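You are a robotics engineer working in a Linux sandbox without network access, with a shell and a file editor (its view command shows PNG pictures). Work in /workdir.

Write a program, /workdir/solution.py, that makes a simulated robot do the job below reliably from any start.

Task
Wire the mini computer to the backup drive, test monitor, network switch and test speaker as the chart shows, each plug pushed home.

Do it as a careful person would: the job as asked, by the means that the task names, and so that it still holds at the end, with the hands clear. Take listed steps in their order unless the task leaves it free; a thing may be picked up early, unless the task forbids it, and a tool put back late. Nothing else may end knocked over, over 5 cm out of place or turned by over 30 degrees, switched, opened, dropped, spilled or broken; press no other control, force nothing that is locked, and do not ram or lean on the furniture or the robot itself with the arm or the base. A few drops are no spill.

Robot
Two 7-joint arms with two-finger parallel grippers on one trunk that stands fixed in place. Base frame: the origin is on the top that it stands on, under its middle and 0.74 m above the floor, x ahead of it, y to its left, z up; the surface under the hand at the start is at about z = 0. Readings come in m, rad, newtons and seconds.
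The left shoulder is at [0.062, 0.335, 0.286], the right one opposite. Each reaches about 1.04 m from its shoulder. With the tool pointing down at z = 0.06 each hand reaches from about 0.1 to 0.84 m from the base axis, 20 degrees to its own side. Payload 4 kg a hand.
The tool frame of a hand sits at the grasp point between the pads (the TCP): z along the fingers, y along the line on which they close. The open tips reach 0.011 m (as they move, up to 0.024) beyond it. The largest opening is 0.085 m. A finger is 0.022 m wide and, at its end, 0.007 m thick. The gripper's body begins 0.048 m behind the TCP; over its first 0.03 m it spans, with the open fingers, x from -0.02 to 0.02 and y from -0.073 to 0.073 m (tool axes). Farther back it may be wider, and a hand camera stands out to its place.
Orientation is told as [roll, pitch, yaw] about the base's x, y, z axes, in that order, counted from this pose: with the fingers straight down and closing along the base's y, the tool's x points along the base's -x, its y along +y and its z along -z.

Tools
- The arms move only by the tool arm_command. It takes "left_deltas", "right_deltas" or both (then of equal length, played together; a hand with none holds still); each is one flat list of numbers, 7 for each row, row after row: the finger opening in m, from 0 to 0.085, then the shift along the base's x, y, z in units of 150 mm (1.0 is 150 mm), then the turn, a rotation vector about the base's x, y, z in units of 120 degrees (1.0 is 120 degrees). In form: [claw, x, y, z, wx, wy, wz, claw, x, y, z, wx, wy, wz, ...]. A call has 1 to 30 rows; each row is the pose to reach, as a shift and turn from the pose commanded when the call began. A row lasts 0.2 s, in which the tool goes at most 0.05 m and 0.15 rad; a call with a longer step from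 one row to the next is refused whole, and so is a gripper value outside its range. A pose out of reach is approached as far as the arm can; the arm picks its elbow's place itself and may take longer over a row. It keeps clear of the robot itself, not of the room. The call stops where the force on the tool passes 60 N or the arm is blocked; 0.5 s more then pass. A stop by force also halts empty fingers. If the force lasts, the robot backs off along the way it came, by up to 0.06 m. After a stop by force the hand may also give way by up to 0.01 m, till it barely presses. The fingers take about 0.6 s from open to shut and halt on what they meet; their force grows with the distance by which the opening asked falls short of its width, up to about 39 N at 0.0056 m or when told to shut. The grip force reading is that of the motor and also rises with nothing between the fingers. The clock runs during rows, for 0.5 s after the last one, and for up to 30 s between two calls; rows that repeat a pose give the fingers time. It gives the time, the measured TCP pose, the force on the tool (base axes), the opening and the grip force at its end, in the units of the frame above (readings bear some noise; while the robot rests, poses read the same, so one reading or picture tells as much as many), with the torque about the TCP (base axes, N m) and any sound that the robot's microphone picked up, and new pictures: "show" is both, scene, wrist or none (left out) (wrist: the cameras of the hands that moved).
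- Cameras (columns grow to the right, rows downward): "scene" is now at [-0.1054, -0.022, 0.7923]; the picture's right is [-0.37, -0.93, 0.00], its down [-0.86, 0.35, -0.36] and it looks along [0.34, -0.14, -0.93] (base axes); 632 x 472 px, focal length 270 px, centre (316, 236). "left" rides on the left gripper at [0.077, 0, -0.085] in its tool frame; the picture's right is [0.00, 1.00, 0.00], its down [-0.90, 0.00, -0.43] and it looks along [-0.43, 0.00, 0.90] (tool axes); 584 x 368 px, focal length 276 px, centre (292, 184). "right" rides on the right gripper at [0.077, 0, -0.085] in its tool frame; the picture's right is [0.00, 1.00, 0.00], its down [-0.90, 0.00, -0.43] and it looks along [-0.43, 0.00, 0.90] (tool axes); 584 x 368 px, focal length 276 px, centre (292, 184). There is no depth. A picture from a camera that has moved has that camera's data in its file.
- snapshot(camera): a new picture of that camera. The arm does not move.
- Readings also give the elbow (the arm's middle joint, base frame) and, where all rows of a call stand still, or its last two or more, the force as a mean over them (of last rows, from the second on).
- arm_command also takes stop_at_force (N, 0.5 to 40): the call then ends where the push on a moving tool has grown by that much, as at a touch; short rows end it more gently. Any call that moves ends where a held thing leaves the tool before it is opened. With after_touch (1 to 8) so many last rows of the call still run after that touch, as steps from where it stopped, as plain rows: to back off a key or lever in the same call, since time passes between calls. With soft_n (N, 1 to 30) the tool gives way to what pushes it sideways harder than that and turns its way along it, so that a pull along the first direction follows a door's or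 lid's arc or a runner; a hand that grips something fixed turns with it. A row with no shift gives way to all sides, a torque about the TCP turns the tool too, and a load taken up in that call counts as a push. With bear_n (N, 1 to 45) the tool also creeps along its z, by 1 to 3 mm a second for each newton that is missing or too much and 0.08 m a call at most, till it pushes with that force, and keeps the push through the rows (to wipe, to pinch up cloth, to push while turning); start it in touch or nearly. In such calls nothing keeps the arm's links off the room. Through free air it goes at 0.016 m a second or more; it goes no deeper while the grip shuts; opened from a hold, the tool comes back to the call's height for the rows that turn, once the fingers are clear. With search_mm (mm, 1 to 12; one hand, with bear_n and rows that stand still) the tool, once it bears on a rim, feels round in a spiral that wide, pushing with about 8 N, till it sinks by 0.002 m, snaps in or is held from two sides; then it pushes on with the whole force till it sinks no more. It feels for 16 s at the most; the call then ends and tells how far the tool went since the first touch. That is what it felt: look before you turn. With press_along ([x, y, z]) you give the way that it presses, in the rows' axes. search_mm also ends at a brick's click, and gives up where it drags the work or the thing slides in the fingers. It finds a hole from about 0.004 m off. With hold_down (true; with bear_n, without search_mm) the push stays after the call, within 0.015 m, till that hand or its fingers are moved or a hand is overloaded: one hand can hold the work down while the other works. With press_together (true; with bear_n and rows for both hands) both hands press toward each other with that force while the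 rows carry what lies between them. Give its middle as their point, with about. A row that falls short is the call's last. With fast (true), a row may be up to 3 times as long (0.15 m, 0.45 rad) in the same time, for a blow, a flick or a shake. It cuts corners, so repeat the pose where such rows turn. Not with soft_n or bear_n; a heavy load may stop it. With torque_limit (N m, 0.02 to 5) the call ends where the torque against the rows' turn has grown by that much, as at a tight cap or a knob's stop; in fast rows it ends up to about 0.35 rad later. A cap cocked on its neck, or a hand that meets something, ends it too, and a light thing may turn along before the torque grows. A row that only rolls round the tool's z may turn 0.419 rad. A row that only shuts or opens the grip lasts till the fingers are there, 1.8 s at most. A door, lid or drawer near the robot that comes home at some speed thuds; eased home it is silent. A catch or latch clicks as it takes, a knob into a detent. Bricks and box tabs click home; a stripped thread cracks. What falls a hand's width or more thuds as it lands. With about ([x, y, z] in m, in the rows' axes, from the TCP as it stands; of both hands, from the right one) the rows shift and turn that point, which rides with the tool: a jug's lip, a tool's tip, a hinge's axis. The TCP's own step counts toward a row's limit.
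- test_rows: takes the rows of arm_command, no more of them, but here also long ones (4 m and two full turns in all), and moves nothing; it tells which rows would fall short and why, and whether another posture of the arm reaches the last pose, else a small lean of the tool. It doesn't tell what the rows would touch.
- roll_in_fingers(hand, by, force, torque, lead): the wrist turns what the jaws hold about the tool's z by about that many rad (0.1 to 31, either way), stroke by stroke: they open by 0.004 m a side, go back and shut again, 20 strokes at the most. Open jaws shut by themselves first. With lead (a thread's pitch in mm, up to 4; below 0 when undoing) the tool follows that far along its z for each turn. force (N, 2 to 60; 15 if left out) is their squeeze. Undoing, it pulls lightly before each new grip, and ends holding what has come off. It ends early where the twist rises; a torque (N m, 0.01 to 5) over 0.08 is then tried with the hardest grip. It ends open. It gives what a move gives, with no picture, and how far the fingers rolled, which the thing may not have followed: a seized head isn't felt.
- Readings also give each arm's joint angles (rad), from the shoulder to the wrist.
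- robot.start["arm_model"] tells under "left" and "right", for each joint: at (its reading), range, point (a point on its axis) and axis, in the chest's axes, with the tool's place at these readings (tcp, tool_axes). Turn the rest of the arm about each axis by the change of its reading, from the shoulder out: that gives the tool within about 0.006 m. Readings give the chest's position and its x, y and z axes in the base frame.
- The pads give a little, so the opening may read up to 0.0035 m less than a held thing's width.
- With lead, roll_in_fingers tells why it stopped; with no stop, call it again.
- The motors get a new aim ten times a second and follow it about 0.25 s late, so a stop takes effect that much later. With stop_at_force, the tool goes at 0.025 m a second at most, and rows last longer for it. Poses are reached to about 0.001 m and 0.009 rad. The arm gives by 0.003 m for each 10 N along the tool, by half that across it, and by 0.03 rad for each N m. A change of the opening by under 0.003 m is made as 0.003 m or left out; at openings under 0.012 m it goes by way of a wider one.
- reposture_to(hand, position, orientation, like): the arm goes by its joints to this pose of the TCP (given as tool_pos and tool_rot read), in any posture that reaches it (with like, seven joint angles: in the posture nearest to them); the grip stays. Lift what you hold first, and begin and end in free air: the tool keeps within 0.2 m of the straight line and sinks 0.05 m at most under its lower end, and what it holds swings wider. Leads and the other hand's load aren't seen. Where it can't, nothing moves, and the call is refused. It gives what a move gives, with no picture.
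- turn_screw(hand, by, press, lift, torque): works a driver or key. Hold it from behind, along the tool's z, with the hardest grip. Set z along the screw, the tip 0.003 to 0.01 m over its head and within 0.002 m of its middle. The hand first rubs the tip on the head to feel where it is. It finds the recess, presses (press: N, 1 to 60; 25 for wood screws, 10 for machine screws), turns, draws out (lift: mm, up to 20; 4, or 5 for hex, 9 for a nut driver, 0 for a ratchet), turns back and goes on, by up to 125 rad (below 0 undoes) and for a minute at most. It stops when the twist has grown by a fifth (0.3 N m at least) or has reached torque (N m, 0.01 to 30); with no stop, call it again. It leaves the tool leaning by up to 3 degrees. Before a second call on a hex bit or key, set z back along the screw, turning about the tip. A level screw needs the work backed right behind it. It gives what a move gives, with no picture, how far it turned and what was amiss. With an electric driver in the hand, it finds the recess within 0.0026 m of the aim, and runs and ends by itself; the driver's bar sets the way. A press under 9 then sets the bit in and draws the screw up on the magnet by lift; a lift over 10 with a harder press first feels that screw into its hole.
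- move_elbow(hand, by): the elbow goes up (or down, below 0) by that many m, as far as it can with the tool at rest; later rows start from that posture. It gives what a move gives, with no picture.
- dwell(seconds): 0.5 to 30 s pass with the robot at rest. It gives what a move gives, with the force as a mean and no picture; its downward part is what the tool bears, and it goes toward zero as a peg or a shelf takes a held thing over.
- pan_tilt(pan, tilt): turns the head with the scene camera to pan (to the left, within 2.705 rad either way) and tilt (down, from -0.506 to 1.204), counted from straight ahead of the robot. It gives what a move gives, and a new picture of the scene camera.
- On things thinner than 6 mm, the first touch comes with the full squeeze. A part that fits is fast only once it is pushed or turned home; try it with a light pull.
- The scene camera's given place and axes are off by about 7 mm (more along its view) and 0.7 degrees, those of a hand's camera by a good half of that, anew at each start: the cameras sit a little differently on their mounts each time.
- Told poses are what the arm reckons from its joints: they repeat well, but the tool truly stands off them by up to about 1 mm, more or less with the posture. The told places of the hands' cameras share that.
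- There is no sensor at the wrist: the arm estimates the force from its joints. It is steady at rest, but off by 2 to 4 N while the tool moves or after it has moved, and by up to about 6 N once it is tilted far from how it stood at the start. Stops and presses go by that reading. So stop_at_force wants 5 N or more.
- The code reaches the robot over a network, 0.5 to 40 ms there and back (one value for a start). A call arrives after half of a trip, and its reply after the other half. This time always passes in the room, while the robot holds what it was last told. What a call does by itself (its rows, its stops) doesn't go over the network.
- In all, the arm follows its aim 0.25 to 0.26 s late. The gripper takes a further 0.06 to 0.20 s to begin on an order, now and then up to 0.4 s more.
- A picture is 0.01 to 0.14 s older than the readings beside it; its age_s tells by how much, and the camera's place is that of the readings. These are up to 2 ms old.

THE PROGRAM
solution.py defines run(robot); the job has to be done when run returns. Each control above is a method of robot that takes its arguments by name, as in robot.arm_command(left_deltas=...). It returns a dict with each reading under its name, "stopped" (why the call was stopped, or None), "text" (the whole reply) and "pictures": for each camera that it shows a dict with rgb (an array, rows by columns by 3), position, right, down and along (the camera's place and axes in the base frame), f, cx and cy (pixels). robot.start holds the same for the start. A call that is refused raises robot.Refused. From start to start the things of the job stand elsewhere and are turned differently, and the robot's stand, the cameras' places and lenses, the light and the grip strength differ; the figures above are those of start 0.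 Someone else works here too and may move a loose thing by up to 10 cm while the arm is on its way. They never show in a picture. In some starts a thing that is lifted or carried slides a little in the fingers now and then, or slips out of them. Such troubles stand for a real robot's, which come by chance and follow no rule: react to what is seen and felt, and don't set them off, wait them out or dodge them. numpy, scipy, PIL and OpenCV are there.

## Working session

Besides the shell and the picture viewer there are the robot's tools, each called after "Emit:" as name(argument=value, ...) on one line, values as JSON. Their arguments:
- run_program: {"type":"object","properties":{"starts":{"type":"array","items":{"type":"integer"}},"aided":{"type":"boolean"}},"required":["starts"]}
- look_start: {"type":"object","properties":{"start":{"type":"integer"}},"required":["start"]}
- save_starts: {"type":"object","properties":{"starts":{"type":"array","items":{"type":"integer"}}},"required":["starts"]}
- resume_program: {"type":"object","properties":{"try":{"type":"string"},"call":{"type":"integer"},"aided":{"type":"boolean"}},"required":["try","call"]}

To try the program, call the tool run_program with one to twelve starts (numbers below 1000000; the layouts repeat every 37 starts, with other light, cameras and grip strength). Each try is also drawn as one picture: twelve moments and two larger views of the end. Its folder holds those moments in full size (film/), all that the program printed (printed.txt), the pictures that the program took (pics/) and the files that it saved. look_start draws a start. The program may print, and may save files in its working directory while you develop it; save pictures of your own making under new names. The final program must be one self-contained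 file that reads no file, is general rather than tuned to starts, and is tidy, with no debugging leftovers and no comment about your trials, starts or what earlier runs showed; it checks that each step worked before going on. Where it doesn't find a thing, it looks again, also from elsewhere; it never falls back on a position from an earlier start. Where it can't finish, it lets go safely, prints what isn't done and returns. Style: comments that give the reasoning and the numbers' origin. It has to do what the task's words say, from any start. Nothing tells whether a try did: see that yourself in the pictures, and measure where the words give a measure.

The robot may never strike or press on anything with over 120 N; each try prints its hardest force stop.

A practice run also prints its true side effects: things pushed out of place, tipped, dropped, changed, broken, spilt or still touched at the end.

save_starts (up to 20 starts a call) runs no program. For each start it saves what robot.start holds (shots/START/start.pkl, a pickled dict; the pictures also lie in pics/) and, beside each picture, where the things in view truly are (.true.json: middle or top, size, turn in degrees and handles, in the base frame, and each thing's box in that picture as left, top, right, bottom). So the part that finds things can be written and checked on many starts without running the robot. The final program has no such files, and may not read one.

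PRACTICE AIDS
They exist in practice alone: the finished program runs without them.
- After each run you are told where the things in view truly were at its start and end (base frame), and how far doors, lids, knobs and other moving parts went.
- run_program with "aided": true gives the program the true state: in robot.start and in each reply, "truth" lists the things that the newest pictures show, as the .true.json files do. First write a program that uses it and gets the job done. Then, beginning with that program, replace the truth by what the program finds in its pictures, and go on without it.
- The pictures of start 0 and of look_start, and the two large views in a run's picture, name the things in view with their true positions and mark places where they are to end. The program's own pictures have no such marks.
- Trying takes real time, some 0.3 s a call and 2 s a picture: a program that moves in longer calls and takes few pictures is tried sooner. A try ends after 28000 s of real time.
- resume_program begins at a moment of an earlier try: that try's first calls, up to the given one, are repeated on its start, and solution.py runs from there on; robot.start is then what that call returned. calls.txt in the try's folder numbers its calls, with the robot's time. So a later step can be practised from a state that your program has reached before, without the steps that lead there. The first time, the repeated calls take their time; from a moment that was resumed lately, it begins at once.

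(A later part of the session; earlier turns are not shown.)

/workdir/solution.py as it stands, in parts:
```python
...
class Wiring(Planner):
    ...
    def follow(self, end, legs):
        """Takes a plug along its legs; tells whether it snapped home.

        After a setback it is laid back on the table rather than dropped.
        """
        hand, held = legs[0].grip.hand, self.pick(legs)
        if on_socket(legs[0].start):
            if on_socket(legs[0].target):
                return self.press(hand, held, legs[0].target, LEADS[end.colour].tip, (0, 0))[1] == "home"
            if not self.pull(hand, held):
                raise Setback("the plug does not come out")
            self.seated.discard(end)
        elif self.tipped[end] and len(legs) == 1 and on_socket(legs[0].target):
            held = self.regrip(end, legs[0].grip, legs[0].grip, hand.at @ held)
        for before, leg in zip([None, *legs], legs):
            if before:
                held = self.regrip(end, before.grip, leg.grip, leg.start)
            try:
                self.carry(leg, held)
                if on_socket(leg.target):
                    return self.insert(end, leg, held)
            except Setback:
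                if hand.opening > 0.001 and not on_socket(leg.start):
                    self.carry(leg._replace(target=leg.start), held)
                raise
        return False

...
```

Emit:
run_program(starts=[20,21,22,23,24,25,26,27,28,29], aided=false)

```text
start 20: the program ran to its end; ended at 1080 s after 502 calls; force stops 0; side effects: none; picture: runs/025_start20/film.png
truly, at the start (base frame, m): white usb lead middle [0.227, 0.161, 0.003]; white plug middle [0.265, 0.076, 0.006], turned -116.0 degrees; white plug middle [0.317, 0.184, 0.006], turned -116.0 degrees; red video lead middle [0.199, 0.151, 0.003]; red plug middle [0.323, 0.002, 0.006], turned -84.0 degrees; red plug middle [0.293, 0.314, 0.006], turned -84.0 degrees; yellow network lead middle [0.213, -0.189, 0.003]; yellow plug middle [0.263, -0.099, 0.007], turned -73.0 degrees; yellow plug middle [0.305, -0.233, 0.007], turned -72.0 degrees; green audio lead middle [0.178, -0.211, 0.003]; green plug middle [0.217, -0.013, 0.006], turned -68.0 degrees; green plug middle [0.346, -0.323, 0.006], turned -67.0 degrees; backup drive middle [0.435, 0.176, 0.055], turned -93.0 degrees; test speaker middle [0.45, -0.37, 0.075], turned -89.0 degrees; network switch middle [0.449, -0.209, 0.031], turned -91.0 degrees; mini computer middle [0.44, -0.004, 0.032], turned -86.0 degrees
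truly, at the end (base frame, m): white usb lead middle [0.317, 0.117, 0.032]; white plug middle [0.388, 0.058, 0.036], turned -90.0 degrees; white plug middle [0.388, 0.176, 0.036], turned -91.0 degrees; red video lead middle [0.282, 0.179, 0.015]; red plug middle [0.388, 0.018, 0.036], turned -90.0 degrees; red plug middle [0.388, 0.336, 0.036], turned -90.0 degrees; yellow network lead middle [0.315, -0.159, 0.031]; yellow plug middle [0.39, -0.092, 0.036], turned -90.0 degrees; yellow plug middle [0.39, -0.225, 0.036], turned -90.0 degrees; green audio lead middle [0.285, -0.2, 0.014]; green plug middle [0.39, -0.022, 0.036], turned -90.0 degrees; green plug middle [0.391, -0.377, 0.036], turned -90.0 degrees; security module middle [0.232, -0.709, 0.019], turned -90.0 degrees; coin cell middle [0.28, -0.759, 0.014], turned -90.0 degrees; flash module middle [0.28, -0.709, 0.024], turned -90.0 degrees
All plugs are home.

start 21: the program ran to its end; ended at 932 s after 443 calls; force stops 0; side effects: none; picture: runs/025_start21/film.png
truly, at the start (base frame, m): white usb lead middle [0.237, 0.144, 0.003]; white plug middle [0.317, 0.096, 0.006], turned -81.0 degrees; white plug middle [0.297, 0.215, 0.006], turned -81.0 degrees; red video lead middle [0.171, 0.169, 0.003]; red plug middle [0.3, 0.029, 0.006], turned -82.0 degrees; red plug middle [0.257, 0.339, 0.006], turned -82.0 degrees; yellow network lead middle [0.26, -0.207, 0.003]; yellow plug middle [0.323, -0.126, 0.007], turned -81.0 degrees; yellow plug middle [0.346, -0.264, 0.007], turned -81.0 degrees; green audio lead middle [0.196, -0.233, 0.003]; green plug middle [0.291, -0.054, 0.006], turned -84.0 degrees; green plug middle [0.325, -0.389, 0.006], turned -84.0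 degrees; test speaker middle [0.456, -0.35, 0.075], turned -87.0 degrees; network switch middle [0.458, -0.213, 0.031], turned -90.0 degrees; backup drive middle [0.458, 0.181, 0.055], turned -90.0 degrees; test monitor middle [0.458, 0.334, 0.101], turned -90.0 degrees
truly, at the end (base frame, m): white usb lead middle [0.318, 0.119, 0.032]; white plug middle [0.388, 0.057, 0.036], turned -90.0 degrees; white plug middle [0.388, 0.181, 0.036], turned -90.0 degrees; red video lead middle [0.282, 0.175, 0.014]; red plug middle [0.388, 0.016, 0.036], turned -90.0 degrees; red plug middle [0.388, 0.334, 0.036], turned -90.0 degrees; yellow network lead middle [0.315, -0.162, 0.03]; yellow plug middle [0.39, -0.093, 0.036], turned -90.0 degrees; yellow plug middle [0.391, -0.23, 0.036], turned -90.0 degrees; green audio lead middle [0.277, -0.188, 0.014]; green plug middle [0.391, -0.023, 0.036], turned -90.0 degrees; green plug middle [0.391, -0.351, 0.036], turned -89.0 degrees; security module middle [0.232, -0.709, 0.019], turned -90.0 degrees; coin cell middle [0.28, -0.759, 0.014], turned -90.0 degrees; flash module middle [0.28, -0.709, 0.024], turned -90.0 degrees
All plugs are home.

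start 22: the program ran to its end; ended at 977 s after 462 calls; force stops 0; side effects: none; picture: runs/025_start22/film.png
truly, at the start (base frame, m): white usb lead middle [0.273, 0.119, 0.003]; white plug middle [0.342, 0.056, 0.006], turned -92.0 degrees; white plug middle [0.347, 0.176, 0.006], turned -92.0 degrees; red video lead middle [0.173, 0.207, 0.003]; red plug middle [0.25, 0.033, 0.006], turned -101.0 degrees; red plug middle [0.31, 0.34, 0.006], turned -101.0 degrees; yellow network lead middle [0.207, -0.114, 0.003]; yellow plug middle [0.306, -0.086, 0.007], turned -117.0 degrees; yellow plug middle [0.242, -0.211, 0.007], turned -117.0 degrees; green audio lead middle [0.169, -0.171, 0.003]; green plug middle [0.304, -0.021, 0.006], turned -98.0 degrees; green plug middle [0.256, -0.354, 0.006], turned -98.0 degrees; backup drive middle [0.458, 0.181, 0.055], turned -90.0 degrees; test monitor middle [0.453, 0.338, 0.101], turned -93.0 degrees; network switch middle [0.441, -0.205, 0.031], turned -91.0 degrees; test speaker middle [0.458, -0.355, 0.075], turned -90.0 degrees
truly, at the end (base frame, m): white usb lead middle [0.317, 0.123, 0.031]; white plug middle [0.388, 0.064, 0.036], turned -90.0 degrees; white plug middle [0.388, 0.181, 0.036], turned -90.0 degrees; red video lead middle [0.282, 0.182, 0.015]; red plug middle [0.388, 0.024, 0.036], turned -90.0 degrees; red plug middle [0.388, 0.34, 0.036], turned -90.0 degrees; yellow network lead middle [0.315, -0.153, 0.03]; yellow plug middle [0.39, -0.086, 0.036], turned -90.0 degrees; yellow plug middle [0.39, -0.221, 0.036], turned -90.0 degrees; green audio lead middle [0.281, -0.187, 0.014]; green plug middle [0.391, -0.016, 0.036], turned -90.0 degrees; green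 plug middle [0.391, -0.358, 0.036], turned -90.0 degrees; security module middle [0.232, -0.709, 0.019], turned -90.0 degrees; coin cell middle [0.28, -0.759, 0.014], turned -90.0 degrees; flash module middle [0.28, -0.709, 0.024], turned -90.0 degrees
All plugs are home.

start 23: the program ran to its end; ended at 1514 s after 631 calls; force stops 0; side effects: none; picture: runs/025_start23/film.png
truly, at the start (base frame, m): white usb lead middle [0.256, 0.158, 0.003]; white plug middle [0.331, 0.103, 0.006], turned -86.0 degrees; white plug middle [0.323, 0.223, 0.006], turned -86.0 degrees; red video lead middle [0.183, 0.17, 0.003]; red plug middle [0.304, 0.023, 0.006], turned -85.0 degrees; red plug middle [0.279, 0.335, 0.006], turned -85.0 degrees; yellow network lead middle [0.206, -0.17, 0.006]; yellow plug middle [0.268, -0.09, 0.007], turned -81.0 degrees; yellow plug middle [0.294, -0.23, 0.007], turned -85.0 degrees; green audio lead middle [0.203, -0.203, 0.004]; green plug middle [0.297, -0.024, 0.006], turned -83.0 degrees; green plug middle [0.326, -0.358, 0.006], turned -84.0 degrees; backup drive middle [0.445, 0.168, 0.055], turned -88.0 degrees; test speaker middle [0.434, -0.347, 0.075], turned -93.0 degrees; network switch middle [0.458, -0.213, 0.031], turned -90.0 degrees; test monitor middle [0.433, 0.336, 0.101], turned -88.0 degrees
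truly, at the end (base frame, m): white usb lead middle [0.317, 0.111, 0.031]; white plug middle [0.388, 0.054, 0.036], turned -90.0 degrees; white plug middle [0.388, 0.169, 0.036], turned -90.0 degrees; red video lead middle [0.284, 0.175, 0.014]; red plug middle [0.388, 0.013, 0.036], turned -90.0 degrees; red plug middle [0.388, 0.337, 0.036], turned -90.0 degrees; yellow network lead middle [0.315, -0.162, 0.026]; yellow plug middle [0.39, -0.096, 0.036], turned -91.0 degrees; yellow plug middle [0.391, -0.229, 0.036], turned -90.0 degrees; green audio lead middle [0.291, -0.193, 0.019]; green plug middle [0.391, -0.026, 0.036], turned -90.0 degrees; green plug middle [0.391, -0.35, 0.036], turned -90.0 degrees; security module middle [0.232, -0.709, 0.019], turned -90.0 degrees; coin cell middle [0.28, -0.759, 0.014], turned -90.0 degrees; flash module middle [0.28, -0.709, 0.024], turned -90.0 degrees
All plugs are home.

start 24: the program ran to its end; ended at 926 s after 435 calls; force stops 0; side effects: none; picture: runs/025_start24/film.png
truly, at the start (base frame, m): white usb lead middle [0.256, 0.171, 0.003]; white plug middle [0.312, 0.1, 0.006], turned -101.0 degrees; white plug middle [0.34, 0.208, 0.006], turned -106.0 degrees; red video lead middle [0.223, 0.173, 0.003]; red plug middle [0.34, 0.02, 0.006], turned -93.0 degrees; red plug middle [0.329, 0.332, 0.006], turned -87.0 degrees; yellow network lead middle [0.241, -0.15, 0.003]; yellow plug middle [0.307, -0.071, 0.007], turned -83.0 degrees; yellow plug middle [0.323, -0.211, 0.007], turned -83.0 degrees; green audio lead middle [0.2, -0.186, 0.003]; green plug middle [0.334, -0.034, 0.006], turned -98.0 degrees; green plug middle [0.289, -0.367, 0.006], turned -98.0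 degrees; test speaker middle [0.431, -0.351, 0.075], turned -97.0 degrees; network switch middle [0.459, -0.207, 0.031], turned -90.0 degrees; wiring chart middle [0.662, -0.11, 0.133], turned -94.0 degrees; backup drive middle [0.458, 0.181, 0.055], turned -90.0 degrees
truly, at the end (base frame, m): white usb lead middle [0.317, 0.121, 0.032]; white plug middle [0.388, 0.061, 0.036], turned -90.0 degrees; white plug middle [0.388, 0.181, 0.036], turned -90.0 degrees; red video lead middle [0.281, 0.178, 0.014]; red plug middle [0.388, 0.021, 0.036], turned -90.0 degrees; red plug middle [0.388, 0.335, 0.036], turned -90.0 degrees; yellow network lead middle [0.315, -0.156, 0.03]; yellow plug middle [0.39, -0.089, 0.036], turned -90.0 degrees; yellow plug middle [0.391, -0.224, 0.036], turned -91.0 degrees; green audio lead middle [0.279, -0.186, 0.014]; green plug middle [0.391, -0.019, 0.036], turned -90.0 degrees; green plug middle [0.391, -0.353, 0.036], turned -90.0 degrees; security module middle [0.232, -0.709, 0.019], turned -90.0 degrees; coin cell middle [0.28, -0.759, 0.014], turned -90.0 degrees; flash module middle [0.28, -0.709, 0.024], turned -90.0 degrees
All plugs are home.

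start 25: the program ran to its end; ended at 1034 s after 492 calls; force stops 0; side effects: none; picture: runs/025_start25/film.png
truly, at the start (base frame, m): white usb lead middle [0.254, 0.167, 0.003]; white plug middle [0.332, 0.115, 0.006], turned -84.0 degrees; white plug middle [0.318, 0.234, 0.006], turned -84.0 degrees; red video lead middle [0.166, 0.197, 0.003]; red plug middle [0.254, 0.028, 0.006], turned -97.0 degrees; red plug middle [0.294, 0.339, 0.006], turned -97.0 degrees; yellow network lead middle [0.2, -0.104, 0.003]; yellow plug middle [0.297, -0.07, 0.007], turned -114.0 degrees; yellow plug middle [0.241, -0.199, 0.007], turned -114.0 degrees; green audio lead middle [0.154, -0.174, 0.003]; green plug middle [0.268, -0.007, 0.006], turned -91.0 degrees; green plug middle [0.265, -0.343, 0.006], turned -91.0 degrees; backup drive middle [0.449, 0.169, 0.055], turned -92.0 degrees; test monitor middle [0.456, 0.341, 0.101], turned -89.0 degrees; mini computer middle [0.446, -0.003, 0.032], turned -91.0 degrees; test speaker middle [0.43, -0.354, 0.075], turned -87.0 degrees
truly, at the end (base frame, m): white usb lead middle [0.316, 0.115, 0.031]; white plug middle [0.388, 0.059, 0.036], turned -90.0 degrees; white plug middle [0.388, 0.169, 0.036], turned -91.0 degrees; red video lead middle [0.284, 0.179, 0.015]; red plug middle [0.388, 0.019, 0.036], turned -90.0 degrees; red plug middle [0.388, 0.342, 0.036], turned -90.0 degrees; yellow network lead middle [0.315, -0.157, 0.03]; yellow plug middle [0.39, -0.091, 0.036], turned -91.0 degrees; yellow plug middle [0.39, -0.224, 0.036], turned -90.0 degrees; green audio lead middle [0.279, -0.188, 0.014]; green plug middle [0.391, -0.021, 0.036], turned -90.0 degrees; green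 plug middle [0.391, -0.356, 0.036], turned -90.0 degrees; security module middle [0.232, -0.709, 0.019], turned -90.0 degrees; coin cell middle [0.28, -0.759, 0.014], turned -90.0 degrees; flash module middle [0.28, -0.709, 0.024], turned -90.0 degrees
All plugs are home.

start 26: the program ran to its end; ended at 967 s after 452 calls; force stops 0; side effects: none; picture: runs/025_start26/film.png
truly, at the start (base frame, m): white usb lead middle [0.23, 0.163, 0.003]; white plug middle [0.296, 0.097, 0.006], turned -95.0 degrees; white plug middle [0.306, 0.216, 0.006], turned -95.0 degrees; red video lead middle [0.168, 0.199, 0.003]; red plug middle [0.261, 0.033, 0.006], turned -96.0 degrees; red plug middle [0.292, 0.344, 0.006], turned -96.0 degrees; yellow network lead middle [0.251, -0.175, 0.003]; yellow plug middle [0.321, -0.1, 0.007], turned -86.0 degrees; yellow plug middle [0.331, -0.24, 0.007], turned -86.0 degrees; green audio lead middle [0.201, -0.209, 0.003]; green plug middle [0.329, -0.052, 0.006], turned -95.0 degrees; green plug middle [0.297, -0.387, 0.006], turned -95.0 degrees; backup drive middle [0.458, 0.181, 0.055], turned -90.0 degrees; test speaker middle [0.432, -0.351, 0.075], turned -95.0 degrees; network switch middle [0.448, -0.204, 0.031], turned -90.0 degrees; mini computer middle [0.439, 0.002, 0.032], turned -94.0 degrees
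truly, at the end (base frame, m): white usb lead middle [0.317, 0.122, 0.032]; white plug middle [0.388, 0.062, 0.036], turned -90.0 degrees; white plug middle [0.388, 0.181, 0.036], turned -90.0 degrees; red video lead middle [0.281, 0.178, 0.014]; red plug middle [0.388, 0.022, 0.036], turned -90.0 degrees; red plug middle [0.388, 0.335, 0.036], turned -90.0 degrees; yellow network lead middle [0.315, -0.154, 0.03]; yellow plug middle [0.39, -0.087, 0.036], turned -90.0 degrees; yellow plug middle [0.39, -0.221, 0.036], turned -90.0 degrees; green audio lead middle [0.279, -0.185, 0.014]; green plug middle [0.391, -0.018, 0.036], turned -90.0 degrees; green plug middle [0.391, -0.353, 0.036], turned -90.0 degrees; security module middle [0.232, -0.709, 0.019], turned -90.0 degrees; coin cell middle [0.28, -0.759, 0.014], turned -90.0 degrees; flash module middle [0.28, -0.709, 0.024], turned -90.0 degrees
All plugs are home.

start 27: the program ran to its end; ended at 910 s after 428 calls; force stops 0; side effects: none; picture: runs/025_start27/film.png
truly, at the start (base frame, m): white usb lead middle [0.26, 0.194, 0.003]; white plug middle [0.325, 0.127, 0.006], turned -95.0 degrees; white plug middle [0.336, 0.247, 0.006], turned -95.0 degrees; red video lead middle [0.2, 0.14, 0.003]; red plug middle [0.327, -0.002, 0.006], turned -83.0 degrees; red plug middle [0.289, 0.309, 0.006], turned -83.0 degrees; yellow network lead middle [0.203, -0.079, 0.003]; yellow plug middle [0.308, -0.048, 0.007], turned -120.0 degrees; yellow plug middle [0.238, -0.17, 0.007], turned -120.0 degrees; green audio lead middle [0.156, -0.21, 0.003]; green plug middle [0.231, -0.022, 0.006], turned -78.0 degrees; green plug middle [0.3, -0.351, 0.006], turned -78.0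 degrees; backup drive middle [0.434, 0.183, 0.055], turned -90.0 degrees; test monitor middle [0.442, 0.348, 0.101], turned -86.0 degrees; mini computer middle [0.446, 0.002, 0.032], turned -91.0 degrees; test speaker middle [0.446, -0.364, 0.075], turned -96.0 degrees
truly, at the end (base frame, m): white usb lead middle [0.317, 0.124, 0.031]; white plug middle [0.388, 0.064, 0.036], turned -90.0 degrees; white plug middle [0.388, 0.184, 0.036], turned -90.0 degrees; red video lead middle [0.284, 0.186, 0.015]; red plug middle [0.388, 0.024, 0.036], turned -90.0 degrees; red plug middle [0.388, 0.35, 0.036], turned -90.0 degrees; yellow network lead middle [0.316, -0.165, 0.031]; yellow plug middle [0.39, -0.086, 0.036], turned -90.0 degrees; yellow plug middle [0.391, -0.226, 0.036], turned -90.0 degrees; green audio lead middle [0.284, -0.191, 0.014]; green plug middle [0.391, -0.016, 0.036], turned -90.0 degrees; green plug middle [0.391, -0.367, 0.036], turned -90.0 degrees; security module middle [0.232, -0.709, 0.019], turned -90.0 degrees; coin cell middle [0.28, -0.759, 0.014], turned -90.0 degrees; flash module middle [0.28, -0.709, 0.024], turned -90.0 degrees
All plugs are home.

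start 28: the program ran to its end; ended at 974 s after 463 calls; force stops 0; side effects: none; picture: runs/025_start28/film.png
truly, at the start (base frame, m): white usb lead middle [0.25, 0.122, 0.003]; white plug middle [0.324, 0.066, 0.006], turned -87.0 degrees; white plug middle [0.317, 0.185, 0.006], turned -87.0 degrees; red video lead middle [0.238, 0.137, 0.003]; red plug middle [0.346, -0.02, 0.006], turned -90.0 degrees; red plug middle [0.348, 0.293, 0.006], turned -90.0 degrees; yellow network lead middle [0.183, -0.106, 0.003]; yellow plug middle [0.262, -0.041, 0.007], turned -94.0 degrees; yellow plug middle [0.254, -0.181, 0.007], turned -94.0 degrees; green audio lead middle [0.139, -0.187, 0.003]; green plug middle [0.203, 0.004, 0.006], turned -75.0 degrees; green plug middle [0.292, -0.32, 0.006], turned -75.0 degrees; backup drive middle [0.458, 0.181, 0.055], turned -90.0 degrees; test monitor middle [0.458, 0.334, 0.101], turned -90.0 degrees; test speaker middle [0.434, -0.351, 0.075], turned -83.0 degrees; mini computer middle [0.446, 0.003, 0.032], turned -89.0 degrees
truly, at the end (base frame, m): white usb lead middle [0.317, 0.123, 0.031]; white plug middle [0.388, 0.064, 0.036], turned -90.0 degrees; white plug middle [0.388, 0.182, 0.036], turned -90.0 degrees; red video lead middle [0.28, 0.179, 0.015]; red plug middle [0.388, 0.024, 0.036], turned -90.0 degrees; red plug middle [0.388, 0.334, 0.036], turned -90.0 degrees; yellow network lead middle [0.315, -0.152, 0.03]; yellow plug middle [0.39, -0.085, 0.036], turned -90.0 degrees; yellow plug middle [0.391, -0.219, 0.036], turned -90.0 degrees; green audio lead middle [0.277, -0.179, 0.014]; green plug middle [0.391, -0.016, 0.036], turned -90.0 degrees; green plug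 middle [0.391, -0.343, 0.036], turned -90.0 degrees; security module middle [0.232, -0.709, 0.019], turned -90.0 degrees; coin cell middle [0.28, -0.759, 0.014], turned -90.0 degrees; flash module middle [0.28, -0.709, 0.024], turned -90.0 degrees
All plugs are home.

start 29: the program ran to its end; ended at 886 s after 436 calls; force stops 0; side effects: none; picture: runs/025_start29/film.png
truly, at the start (base frame, m): white usb lead middle [0.237, 0.12, 0.003]; white plug middle [0.308, 0.061, 0.006], turned -90.0 degrees; white plug middle [0.308, 0.181, 0.006], turned -90.0 degrees; red video lead middle [0.205, 0.082, 0.003]; red plug middle [0.342, -0.052, 0.006], turned -79.0 degrees; red plug middle [0.283, 0.256, 0.006], turned -79.0 degrees; yellow network lead middle [0.22, -0.189, 0.003]; yellow plug middle [0.273, -0.102, 0.007], turned -74.0 degrees; yellow plug middle [0.311, -0.236, 0.007], turned -74.0 degrees; green audio lead middle [0.175, -0.223, 0.003]; green plug middle [0.248, -0.035, 0.006], turned -77.0 degrees; green plug middle [0.321, -0.363, 0.006], turned -77.0 degrees; backup drive middle [0.45, 0.172, 0.055], turned -95.0 degrees; test monitor middle [0.45, 0.338, 0.101], turned -87.0 degrees; network switch middle [0.448, -0.207, 0.031], turned -89.0 degrees; test speaker middle [0.457, -0.352, 0.075], turned -89.0 degrees
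truly, at the end (base frame, m): white usb lead middle [0.316, 0.116, 0.031]; white plug middle [0.388, 0.061, 0.036], turned -90.0 degrees; white plug middle [0.388, 0.17, 0.036], turned -90.0 degrees; red video lead middle [0.283, 0.178, 0.014]; red plug middle [0.388, 0.021, 0.036], turned -90.0 degrees; red plug middle [0.388, 0.339, 0.036], turned -90.0 degrees; yellow network lead middle [0.315, -0.156, 0.03]; yellow plug middle [0.39, -0.089, 0.036], turned -90.0 degrees; yellow plug middle [0.39, -0.224, 0.036], turned -90.0 degrees; green audio lead middle [0.279, -0.186, 0.014]; green plug middle [0.391, -0.019, 0.036], turned -90.0 degrees; green plug middle [0.391, -0.353, 0.036], turned -90.0 degrees; security module middle [0.232, -0.709, 0.019], turned -90.0 degrees; coin cell middle [0.28, -0.759, 0.014], turned -90.0 degrees; flash module middle [0.28, -0.709, 0.024], turned -90.0 degrees
All plugs are home.
```

```bash
cd /workdir; cp solution.py solution_025.py; for k in 20 21 22 23 24 25 26 27 28 29; do echo "$k: $(grep -v 'All plugs' runs/025_start$k/printed.txt | sed 's/Setback: //' | tr '\n' ';')"; done; ls runs/025_start23 runs/025_start23/pics | head -20; sed -n 100,103p runs/025_start23/calls.txt | cut -c1-300; grep -il "thud" runs/025_*/calls.txt
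```

```text
20: 
21: 
22: 
23: 
24: 
25: 
26: 
27: 
28: 
29: 
runs/025_start23:
calls.txt
film
film.png
pics
printed.txt
solution.py

runs/025_start23/pics:
000_left.json
000_left.png
000_right.json
000_right.png
000_scene.json
000_scene.png
005_right.json
005_right.png
006_right.json
006_right.png
013_left.json
100 234.6 s arm_command
101 236.5 s arm_command
102 238.3 s reposture_to
103 239.8 s arm_command
```

View /workdir/runs/025_start23/film.png

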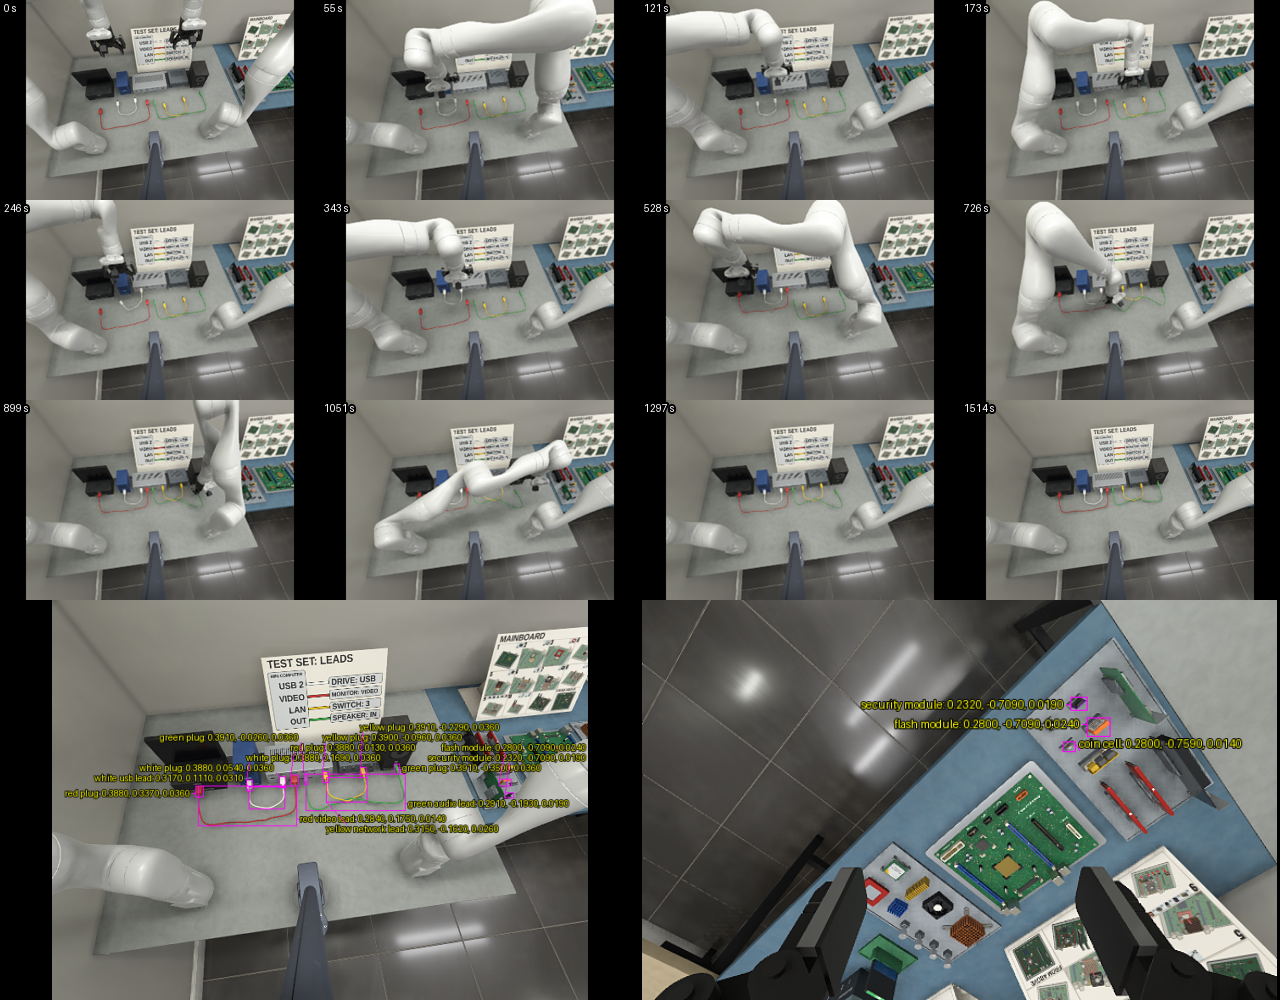

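```bash
cd /workdir; cmp solution.py solution_025.py && echo same; wc -l solution.py; ls runs | grep 025; for k in 20 21 22 23 24 25 26 27 28 29; do echo "== $k"; cat runs/025_start$k/printed.txt | head -30; done; ls runs/025_start23; ls runs/025_start23/pics | head -150 | tr '\n' ' '
```

```text
same
1628 solution.py
025_start20
025_start21
025_start22
025_start23
025_start24
025_start25
025_start26
025_start27
025_start28
025_start29
== 20
All plugs are home.
== 21
All plugs are home.
== 22
All plugs are home.
== 23
All plugs are home.
== 24
All plugs are home.
== 25
All plugs are home.
== 26
All plugs are home.
== 27
All plugs are home.
== 28
All plugs are home.
== 29
All plugs are home.
calls.txt
film
film.png
pics
printed.txt
solution.py
000_left.json 000_left.png 000_right.json 000_right.png 000_scene.json 000_scene.png 005_right.json 005_right.png 006_right.json 006_right.png 013_left.json 013_left.png 015_left.json 015_left.png 022_right.json 022_right.png 027_right.json 027_right.png 035_left.json 035_left.png 041_left.json 041_left.png 045_left.json 045_left.png 050_left.json 050_left.png 059_left.json 059_left.png 064_left.json 064_left.png 069_left.json 069_left.png 073_left.json 073_left.png 078_left.json 078_left.png 083_left.json 083_left.png 087_left.json 087_left.png 092_left.json 092_left.png 097_left.json 097_left.png 101_left.json 101_left.png 106_left.json 106_left.png 129_left.json 129_left.png 134_left.json 134_left.png 138_left.json 138_left.png 143_left.json 143_left.png 151_left.json 151_left.png 155_left.json 155_left.png 160_left.json 160_left.png 164_left.json 164_left.png 188_left.json 188_left.png 192_left.json 192_left.png 197_left.json 197_left.png 201_left.json 201_left.png 205_left.json 205_left.png 210_left.json 210_left.png 228_left.json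 228_left.png 232_left.json 232_left.png 238_right.json 238_right.png 243_right.json 243_right.png 250_right.json 250_right.png 255_right.json 255_right.png 262_right.json 262_right.png 267_right.json 267_right.png 271_right.json 271_right.png 276_right.json 276_right.png 301_right.json 301_right.png 305_right.json 305_right.png 309_right.json 309_right.png 313_right.json 313_right.png 318_right.json 318_right.png 322_right.json 322_right.png 346_left.json 346_left.png 351_left.json 351_left.png 358_left.json 358_left.png 362_left.json 362_left.png 367_left.json 367_left.png 371_left.json 371_left.png 392_left.json 392_left.png 396_left.json 396_left.png 400_left.json 400_left.png 405_left.json 405_left.png 427_left.json 427_left.png 431_left.json 431_left.png 439_left.json 439_left.png 443_left.json 443_left.png 449_right.json 449_right.png 462_left.json 462_left.png 466_left.json 466_left.png 471_right.json 471_right.png 484_left.json 484_left.png 488_left.json 488_left.png 494_right.json 494_right.png 
```

```bash
cd /workdir; sed -n 1,60p solution.py; grep -n "^def \|^class \|    def " solution.py
```

```text
"""Wires the mini computer to the drive, the monitor, the switch and the speaker as the chart shows.

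1. Each hand camera is calibrated on its own finger pads, as a socket forgives little over a millimetre.
2. The devices are found by the print on their fronts, and the chart is read.
3. A device stands loose, so it is first set against the rail behind it, which then takes the push.
4. The plugs are found by their colours. Those that lie in another lead's way are moved aside.
5. A plug is picked up, measured in the fingers, and pushed straight in till it is heard to snap home.
6. At the end every plug is looked at once more, and any that stands out is pushed again.

A step that does not work raises a Setback; the next try begins with a fresh look.
"""
import collections
import contextlib
import copy
import functools
import itertools
import operator

import cv2
import numpy as np
from scipy import ndimage, optimize, spatial
from scipy.spatial.transform import Rotation

inv = np.linalg.inv
first = operator.itemgetter(0)


class Setback(Exception):
    """A step did not work; the caller looks again and tries anew."""


# ---------------------------------------------------------------- geometry
# Lengths are in m, angles in degrees, poses are 4 x 4 matrices. A plug's frame
# sits in the middle of its body's front, x along the tip and z up. A socket's
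# frame is that of a plug pushed home in it. A device's frame lies on the table
# under the middle of its front, x into the device.

def pose(x=0.0, y=0.0, z=0.0, yaw=0.0, lean=0.0, roll=0.0):
    """Positive lean lifts the x axis, so that a hanging hand points ahead."""
    result = np.eye(4)
    result[:3, :3] = Rotation.from_euler("ZXY", [yaw, roll, -lean], degrees=True).as_matrix()
    result[:3, 3] = x, y, z
    return result


DOWN = np.diag([-1.0, 1.0, -1.0, 1.0])  # the tool's axes with the fingers straight down


def pitched(pivot, lean):
    return pivot @ pose(lean=lean) @ inv(pivot)


def place(frame, points):
    return np.asarray(points) @ frame[:3, :3].T + frame[:3, 3]


def heading(frame):
    return np.degrees(np.arctan2(frame[1, 0], frame[0, 0]))


28:class Setback(Exception):
38:def pose(x=0.0, y=0.0, z=0.0, yaw=0.0, lean=0.0, roll=0.0):
49:def pitched(pivot, lean):
53:def place(frame, points):
57:def heading(frame):
61:def pitch(frame):
65:def distance(a, b):
69:def turn_between(a, b):
73:def at_height(frame, z):
79:def through(stops, step, turn_step=0.13):
93:def box(xs, ys, zs):
97:def minimize(cost, steps, tolerance):
117:def spare_reach(side, tools):
124:def arm_points(side, tool):
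136:def postures(side, tool):
147:    def link(direction):
150:    def both_ways(angles):
169:def route(hand, stops):
190:def hull(opening):
203:class Hand:
206:    def __init__(self, robot, side):
212:    def _read(self, reply):
221:    def _rows(self, way):
226:    def move(self, *stops, opening=None, step=0.04, rest=0, look=False, **guard):
242:    def go(self, *stops, **options):
246:    def reposture(self, tool, joints):
295:class End(collections.namedtuple("End", "device label")):
299:    def colour(self):
308:def blur(image, sigma):
312:def nudge(values):
320:class View:
323:    def __init__(self, hand):
348:    def hide(self, corners):
354:    def pixels(self, points):
358:    def flatten(self, image, frame, corner, right, down, shape):
365:def sample(image, pixels):
370:def pad_edges():
380:def fit_mount(views):
391:    def pixels(error, spots=points):
400:    def rise(image, at, span):
428:def letter_image(letter):
452:def text_image(text):
456:def stamp(canvas, image, column, row, scale):
463:def detail(image, weight, sigma):
468:def read_choice(view, stem, endings):
480:def read_level(page, stem, endings):
481:    def search(area, text, size):
500:def front_image(name, grain):
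506:    def draw(image, left, height, pixel):
523:def front_match(view, name, frame):
538:def fit_front(view, name, frame, left=0.0, trust=0.0):
543:    def moved(values):
550:def search_front(view, name, around, depth, width, turn, **prior):
580:def body_corners(colour):
585:def colour_maps(view):
604:def root_corners():
611:def beyond_outline(corners, pixels):
619:def plug_match(view, share, colour, frame):
636:def fit_lying(view, share, colour, frame):
638:    def moved(values):
646:def body_from_above(colour, yaw):
655:def table_map(view, image, middle, z, reach):
661:def cable_behind(view, share, frame):
667:def find_plugs(view, share, colour, around, reach):
693:def slide_in_fingers(view, colour, held):
706:    def along_edge(image, x, side, across):
733:def robot_around(side):
742:def way_down(hand, tool):
749:def cheapest(options, cost):
761:class Bench:
764:    def __init__(self, robot):
772:    def socket(self, end):
775:    def solids(self):
783:    def in_solid(self, points, margin):
790:    def collides(self, hand, stops, opening):
798:    def can_stand(self, hand, tool, opening):
801:    def cost(self, hand, stops, opening, in_touch=()):
809:    def rise(self, hand):
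817:    def park(self, hand):
823:    def bring(self, hand, stops, opening):
836:    def look_at(self, target, lean, depth):
847:    def calibrate(self, hand):
868:def on_socket(frame):
873:class Grip(collections.namedtuple("Grip", "hand colour lean back clearance gap")):
878:    def tool(self):
886:    def opening(self):
889:    def crowding(self, plug, covered):
897:def grips(hand, colour, start, target, by_cable):
911:class Leg(collections.namedtuple("Leg", "grip start target detour")):
915:    def way(self):
928:def tool_stops(legs):
940:class Lookout(Bench):
943:    def __init__(self, robot):
949:    def hide_seated(self, view):
953:    def without_leads(self, view):
962:    def hide_devices(self, view):
970:    def find_devices(self, names):
990:    def survey(self, name):
1001:    def read_chart(self):
1016:    def gap(self, view, end):
1025:    def on_table(self, frame):
1030:    def missing(self, colour):
1033:    def scan(self, target, lean=-15, least=FOUND_PLUG):
1047:    def covered(self, colours):
1052:    def sweep(self, colours):
1065:    def plug_for(self, end):
1071:    def locate(self, end):
1084:class Loop:
1087:    def __init__(self, colour, near, far):
1093:    def hinders(self, plug):
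1102:def cables_by(plug, covered, reach=0.016):
1111:def footprint(colour, plug):
1118:class Planner(Lookout):
1121:    def __init__(self, robot):
1126:    def other_end(self, end):
1129:    def where(self, end):
1135:    def lead_with(self, end, plug):
1139:    def in_way(self, end):
1152:    def next_end(self, waiting):
1158:    def around(self, colour, plug):
1166:    def fits(self, grip, plug):
1173:    def way_cost(self, legs):
1180:    def best_leg(self, end, hand, start, targets, covered=np.empty((0, 3)), onward=(), by_cable=False):
1194:        def cost(leg):
1202:    def spots(self, end, plug):
1223:    def shift(self, end, plug):
1240:    def tows(self, end, plug):
1258:    def staged(self, end, plug, spot, sockets, covered):
1273:    def plan(self, end, plug):
1300:def best_of(plans):
1316:class Wiring(Planner):
1319:    def __init__(self, robot):
1325:    def shove(self, name, sideways):
1349:    def back_up(self, name):
1366:    def grasp(self, grip, plug):
1379:    def pick(self, legs):
1393:    def carry(self, leg, held):
1402:    def regrip(self, end, old, new, spot):
1416:    def press(self, hand, held, socket, tip, aim):
1442:    def aim(self, end, leg, held):
1471:    def insert(self, end, leg, held):
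1485:    def pull(self, hand, held):
1495:    def follow(self, end, legs):
1522:    def take(self, end, plug, legs):
1541:    def set_aside(self, end, plug):
1547:    def make_room(self, end):
1550:    def connect(self, end):
1571:    def looks_home(self, view, end):
1575:    def check(self, name):
1580:    def attempt(self, step, *arguments):
1589:    def prepare(self):
1594:    def wire(self):
1618:def run(robot):
```

```bash
cd /workdir; sed -n 996,1016p solution.py; sed -n 1490,1628p solution.py; cut -c1-150 runs/025_start23/calls.txt | sed -n '1,12p;325,500p' | awk 'NR%3==1' | head -70
```

```text
                self.devices[name] = frame
                return view
            self.find_devices([name])
        raise Setback(f"the {name}'s front cannot be made out")

    def read_chart(self):
        """Reads the chart behind the computer. The leads' kinds leave three things open:
        which USB socket, which audio socket and which port of the switch."""
        for left, depth in itertools.product((-0.045, 0.06, -0.15, 0.17, -0.26), (0.36, 0.44)):
            view = self.look_at(pose(*self.devices["computer"][:2, 3] + [0.25, left], 0.17), 35, depth)
            usb, audio, port = (read_choice(view, "USB ", "12"), read_choice(view, "", ("OUT", "MIC")),
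                                read_choice(view, "SWITCH: ", "1234"))
            if usb and audio and port:
                self.ends = [End("computer", "USB " + usb), End("drive", "USB"),
                             End("computer", "VIDEO"), End("monitor", "VIDEO"),
                             End("computer", "LAN"), End("switch", port),
                             End("computer", audio), End("speaker", "IN")]
                return
        raise Setback("the chart cannot be read")

    def gap(self, view, end):
        if hand.move(back, step=0.003, rest=3) and np.linalg.norm(hand.force - unloaded) < 8:
            return True
        hand.move(start, step=0.003)
        return False

    def follow(self, end, legs):
        """Takes a plug along its legs; tells whether it snapped home.

        After a setback it is laid back on the table rather than dropped.
        """
        hand, held = legs[0].grip.hand, self.pick(legs)
        if on_socket(legs[0].start):
            if on_socket(legs[0].target):
                return self.press(hand, held, legs[0].target, LEADS[end.colour].tip, (0, 0))[1] == "home"
            if not self.pull(hand, held):
                raise Setback("the plug does not come out")
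            self.seated.discard(end)
        elif self.tipped[end] and len(legs) == 1 and on_socket(legs[0].target):
            held = self.regrip(end, legs[0].grip, legs[0].grip, hand.at @ held)
        for before, leg in zip([None, *legs], legs):
            if before:
                held = self.regrip(end, before.grip, leg.grip, leg.start)
            try:
                self.carry(leg, held)
                if on_socket(leg.target):
                    return self.insert(end, leg, held)
            except Setback:
                if hand.opening > 0.001 and not on_socket(leg.start):
                    self.carry(leg._replace(target=leg.start), held)
                raise
        return False

    def take(self, end, plug, legs):
        """Follows a plan, lets go and notes where the plug now is; tells whether it snapped home."""
        hand, colour = legs[0].grip.hand, end.colour
        try:
            snapped = self.follow(end, legs)
        except Setback:
            self.failed[end].append(legs)
            raise
        finally:
            if hand.told_opening == 0:
                hand.move(hand.at, rest=2)      # opened under load, the hand would spring against the device
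                hand.move(opening=max(LEADS[colour].width, hand.opening) + 0.008, rest=3)
        self.loose[colour] = [frame for frame in self.loose[colour] if frame is not plug]
        if on_socket(legs[-1].target):
            self.seated.add(end)
        else:
            self.loose[colour].append(legs[-1].target)
        return snapped

    def set_aside(self, end, plug):
        """Lays an end's plug down out of the way of the other leads."""
        self.known.clear()
        cost, leg = self.shift(end, plug)
        self.take(end, plug, best_of([(cost, [leg])]))

    def make_room(self, end):
        self.set_aside(end, self.locate(end))

    def connect(self, end):
        """One try at an end.

        A plug that stuck half way is gripped anew, in line with its socket, and pushed on.
        If that has not helped either, it is wedged and has to come out.
        """
        gap = self.gap(self.survey(end.device), end)
        if gap < np.inf:
            self.seated.add(end)
            self.pushed[end] += 1
            plug = self.socket(end) @ pose(-gap)
            if self.pushed[end] % 2 == 0 and gap > 0.005:
                return self.set_aside(end, plug)
        else:
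            self.seated.discard(end)
            self.attempt(self.back_up, end.device)
            plug = self.locate(end)
        snapped = self.take(end, plug, self.plan(end, plug))
        if snapped or end in self.seated and self.looks_home(self.survey(end.device), end):
            self.home.add(end)

    def looks_home(self, view, end):
        """A plug that seems to stand out a little has the benefit of the doubt once it has been pushed again."""
        return self.gap(view, end) < (LATCHED if self.pushed[end] else FLUSH)

    def check(self, name):
        """Looks whether a device's plugs are still home: a tug at a cable may have drawn one back."""
        view = self.survey(name)
        self.home -= {end for end in self.home if end.device == name and not self.looks_home(view, end)}

    def attempt(self, step, *arguments):
        """Tells whether a step went through."""
        try:
            step(*arguments)
        except (Setback, self.robot.Refused) as trouble:
            print("Setback:", trouble)
            return False
        return True

    def prepare(self):
        steps = [(self.calibrate, hand) for hand in self.hands[::-1]]
        steps += [(self.find_devices, list(DEVICES)), (self.read_chart,)]
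        return all(any(self.attempt(*step) for _ in range(2)) for step in steps)

    def wire(self):
        """Works in rounds: an end that gives trouble waits till the other leads are out of its way."""
        self.attempt(self.survey, "computer")
        self.attempt(self.back_up, "computer")
        self.attempt(self.sweep, LEADS)
        tries, shifts = collections.Counter(), collections.Counter()
        for allowed in (3, 6, 9):
            while waiting := [end for end in self.ends if end not in self.home and tries[end] < allowed]:
                if sum(end.device == "computer" and end not in self.seated for end in self.ends) > 1:
                    for left in (-0.12, 0.12):      # moving one plug drags others about
                        self.attempt(self.scan, pose(-0.1, left) @ pose(*self.devices["computer"][:2, 3]))
                end = self.next_end(waiting)
                if obstacles := [other for other in self.in_way(end) if shifts[other] < 3]:
                    shifts[obstacles[0]] += 1
                    self.attempt(self.make_room, obstacles[0])
                else:
                    tries[end] += 1
                    self.attempt(self.connect, end)
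            for name in DEVICES:
                self.attempt(self.check, name)
            if len(self.home) == len(self.ends):
                return


def run(robot):
    job = Wiring(robot)
    if job.prepare():
        job.wire()
    for hand in job.hands:
        job.attempt(job.park, hand)
    undone = [f"{end.device} {end.label}" for end in job.ends if end not in job.home]
    if undone or not job.ends:
        print("Not done:", ", ".join(undone) or "no lead is plugged in")
    else:
        print("All plugs are home.")
1 3.6 s reposture_to
4 12.3 s arm_command
7 30.6 s reposture_to
10 37.5 s arm_command
325 668.0 s arm_command
328 679.0 s arm_command
331 681.4 s arm_command
334 683.6 s arm_command
337 685.9 s arm_command
340 688.1 s arm_command
343 691.5 s arm_command
346 698.5 s arm_command
349 705.9 s reposture_to
352 711.1 s arm_command
355 720.3 s arm_command
358 725.9 s arm_command
361 735.8 s arm_command
364 738.0 s arm_command
367 740.3 s arm_command
370 742.5 s arm_command
373 744.7 s arm_command
376 747.3 s arm_command
379 753.8 s reposture_to
382 760.1 s arm_command
385 766.7 s arm_command
388 776.0 s arm_command
391 782.1 s arm_command
394 790.1 s reposture_to
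397 805.6 s arm_command
400 818.2 s arm_command
403 825.9 s arm_command
406 836.6 s arm_command
409 841.3 s arm_command
412 854.9 s arm_command
415 862.4 s reposture_to
418 876.2 s arm_command
421 889.3 s arm_command
424 897.1 s arm_command
427 906.3 s arm_command
430 911.0 s arm_command
433 924.6 s arm_command
436 931.9 s reposture_to
439 945.9 s arm_command
442 959.1 s arm_command
445 966.8 s arm_command
448 976.2 s arm_command
451 980.9 s arm_command
454 998.1 s arm_command
457 1003.6 s arm_command
460 1009.7 s reposture_to
463 1015.7 s arm_command
466 1033.2 s arm_command
469 1040.6 s reposture_to
472 1047.4 s arm_command
475 1053.5 s arm_command
478 1060.2 s arm_command
481 1075.6 s reposture_to
484 1090.1 s arm_command
487 1095.6 s arm_command
490 1104.4 s arm_command
493 1116.5 s reposture_to
496 1123.6 s arm_command
499 1131.1 s arm_command
```

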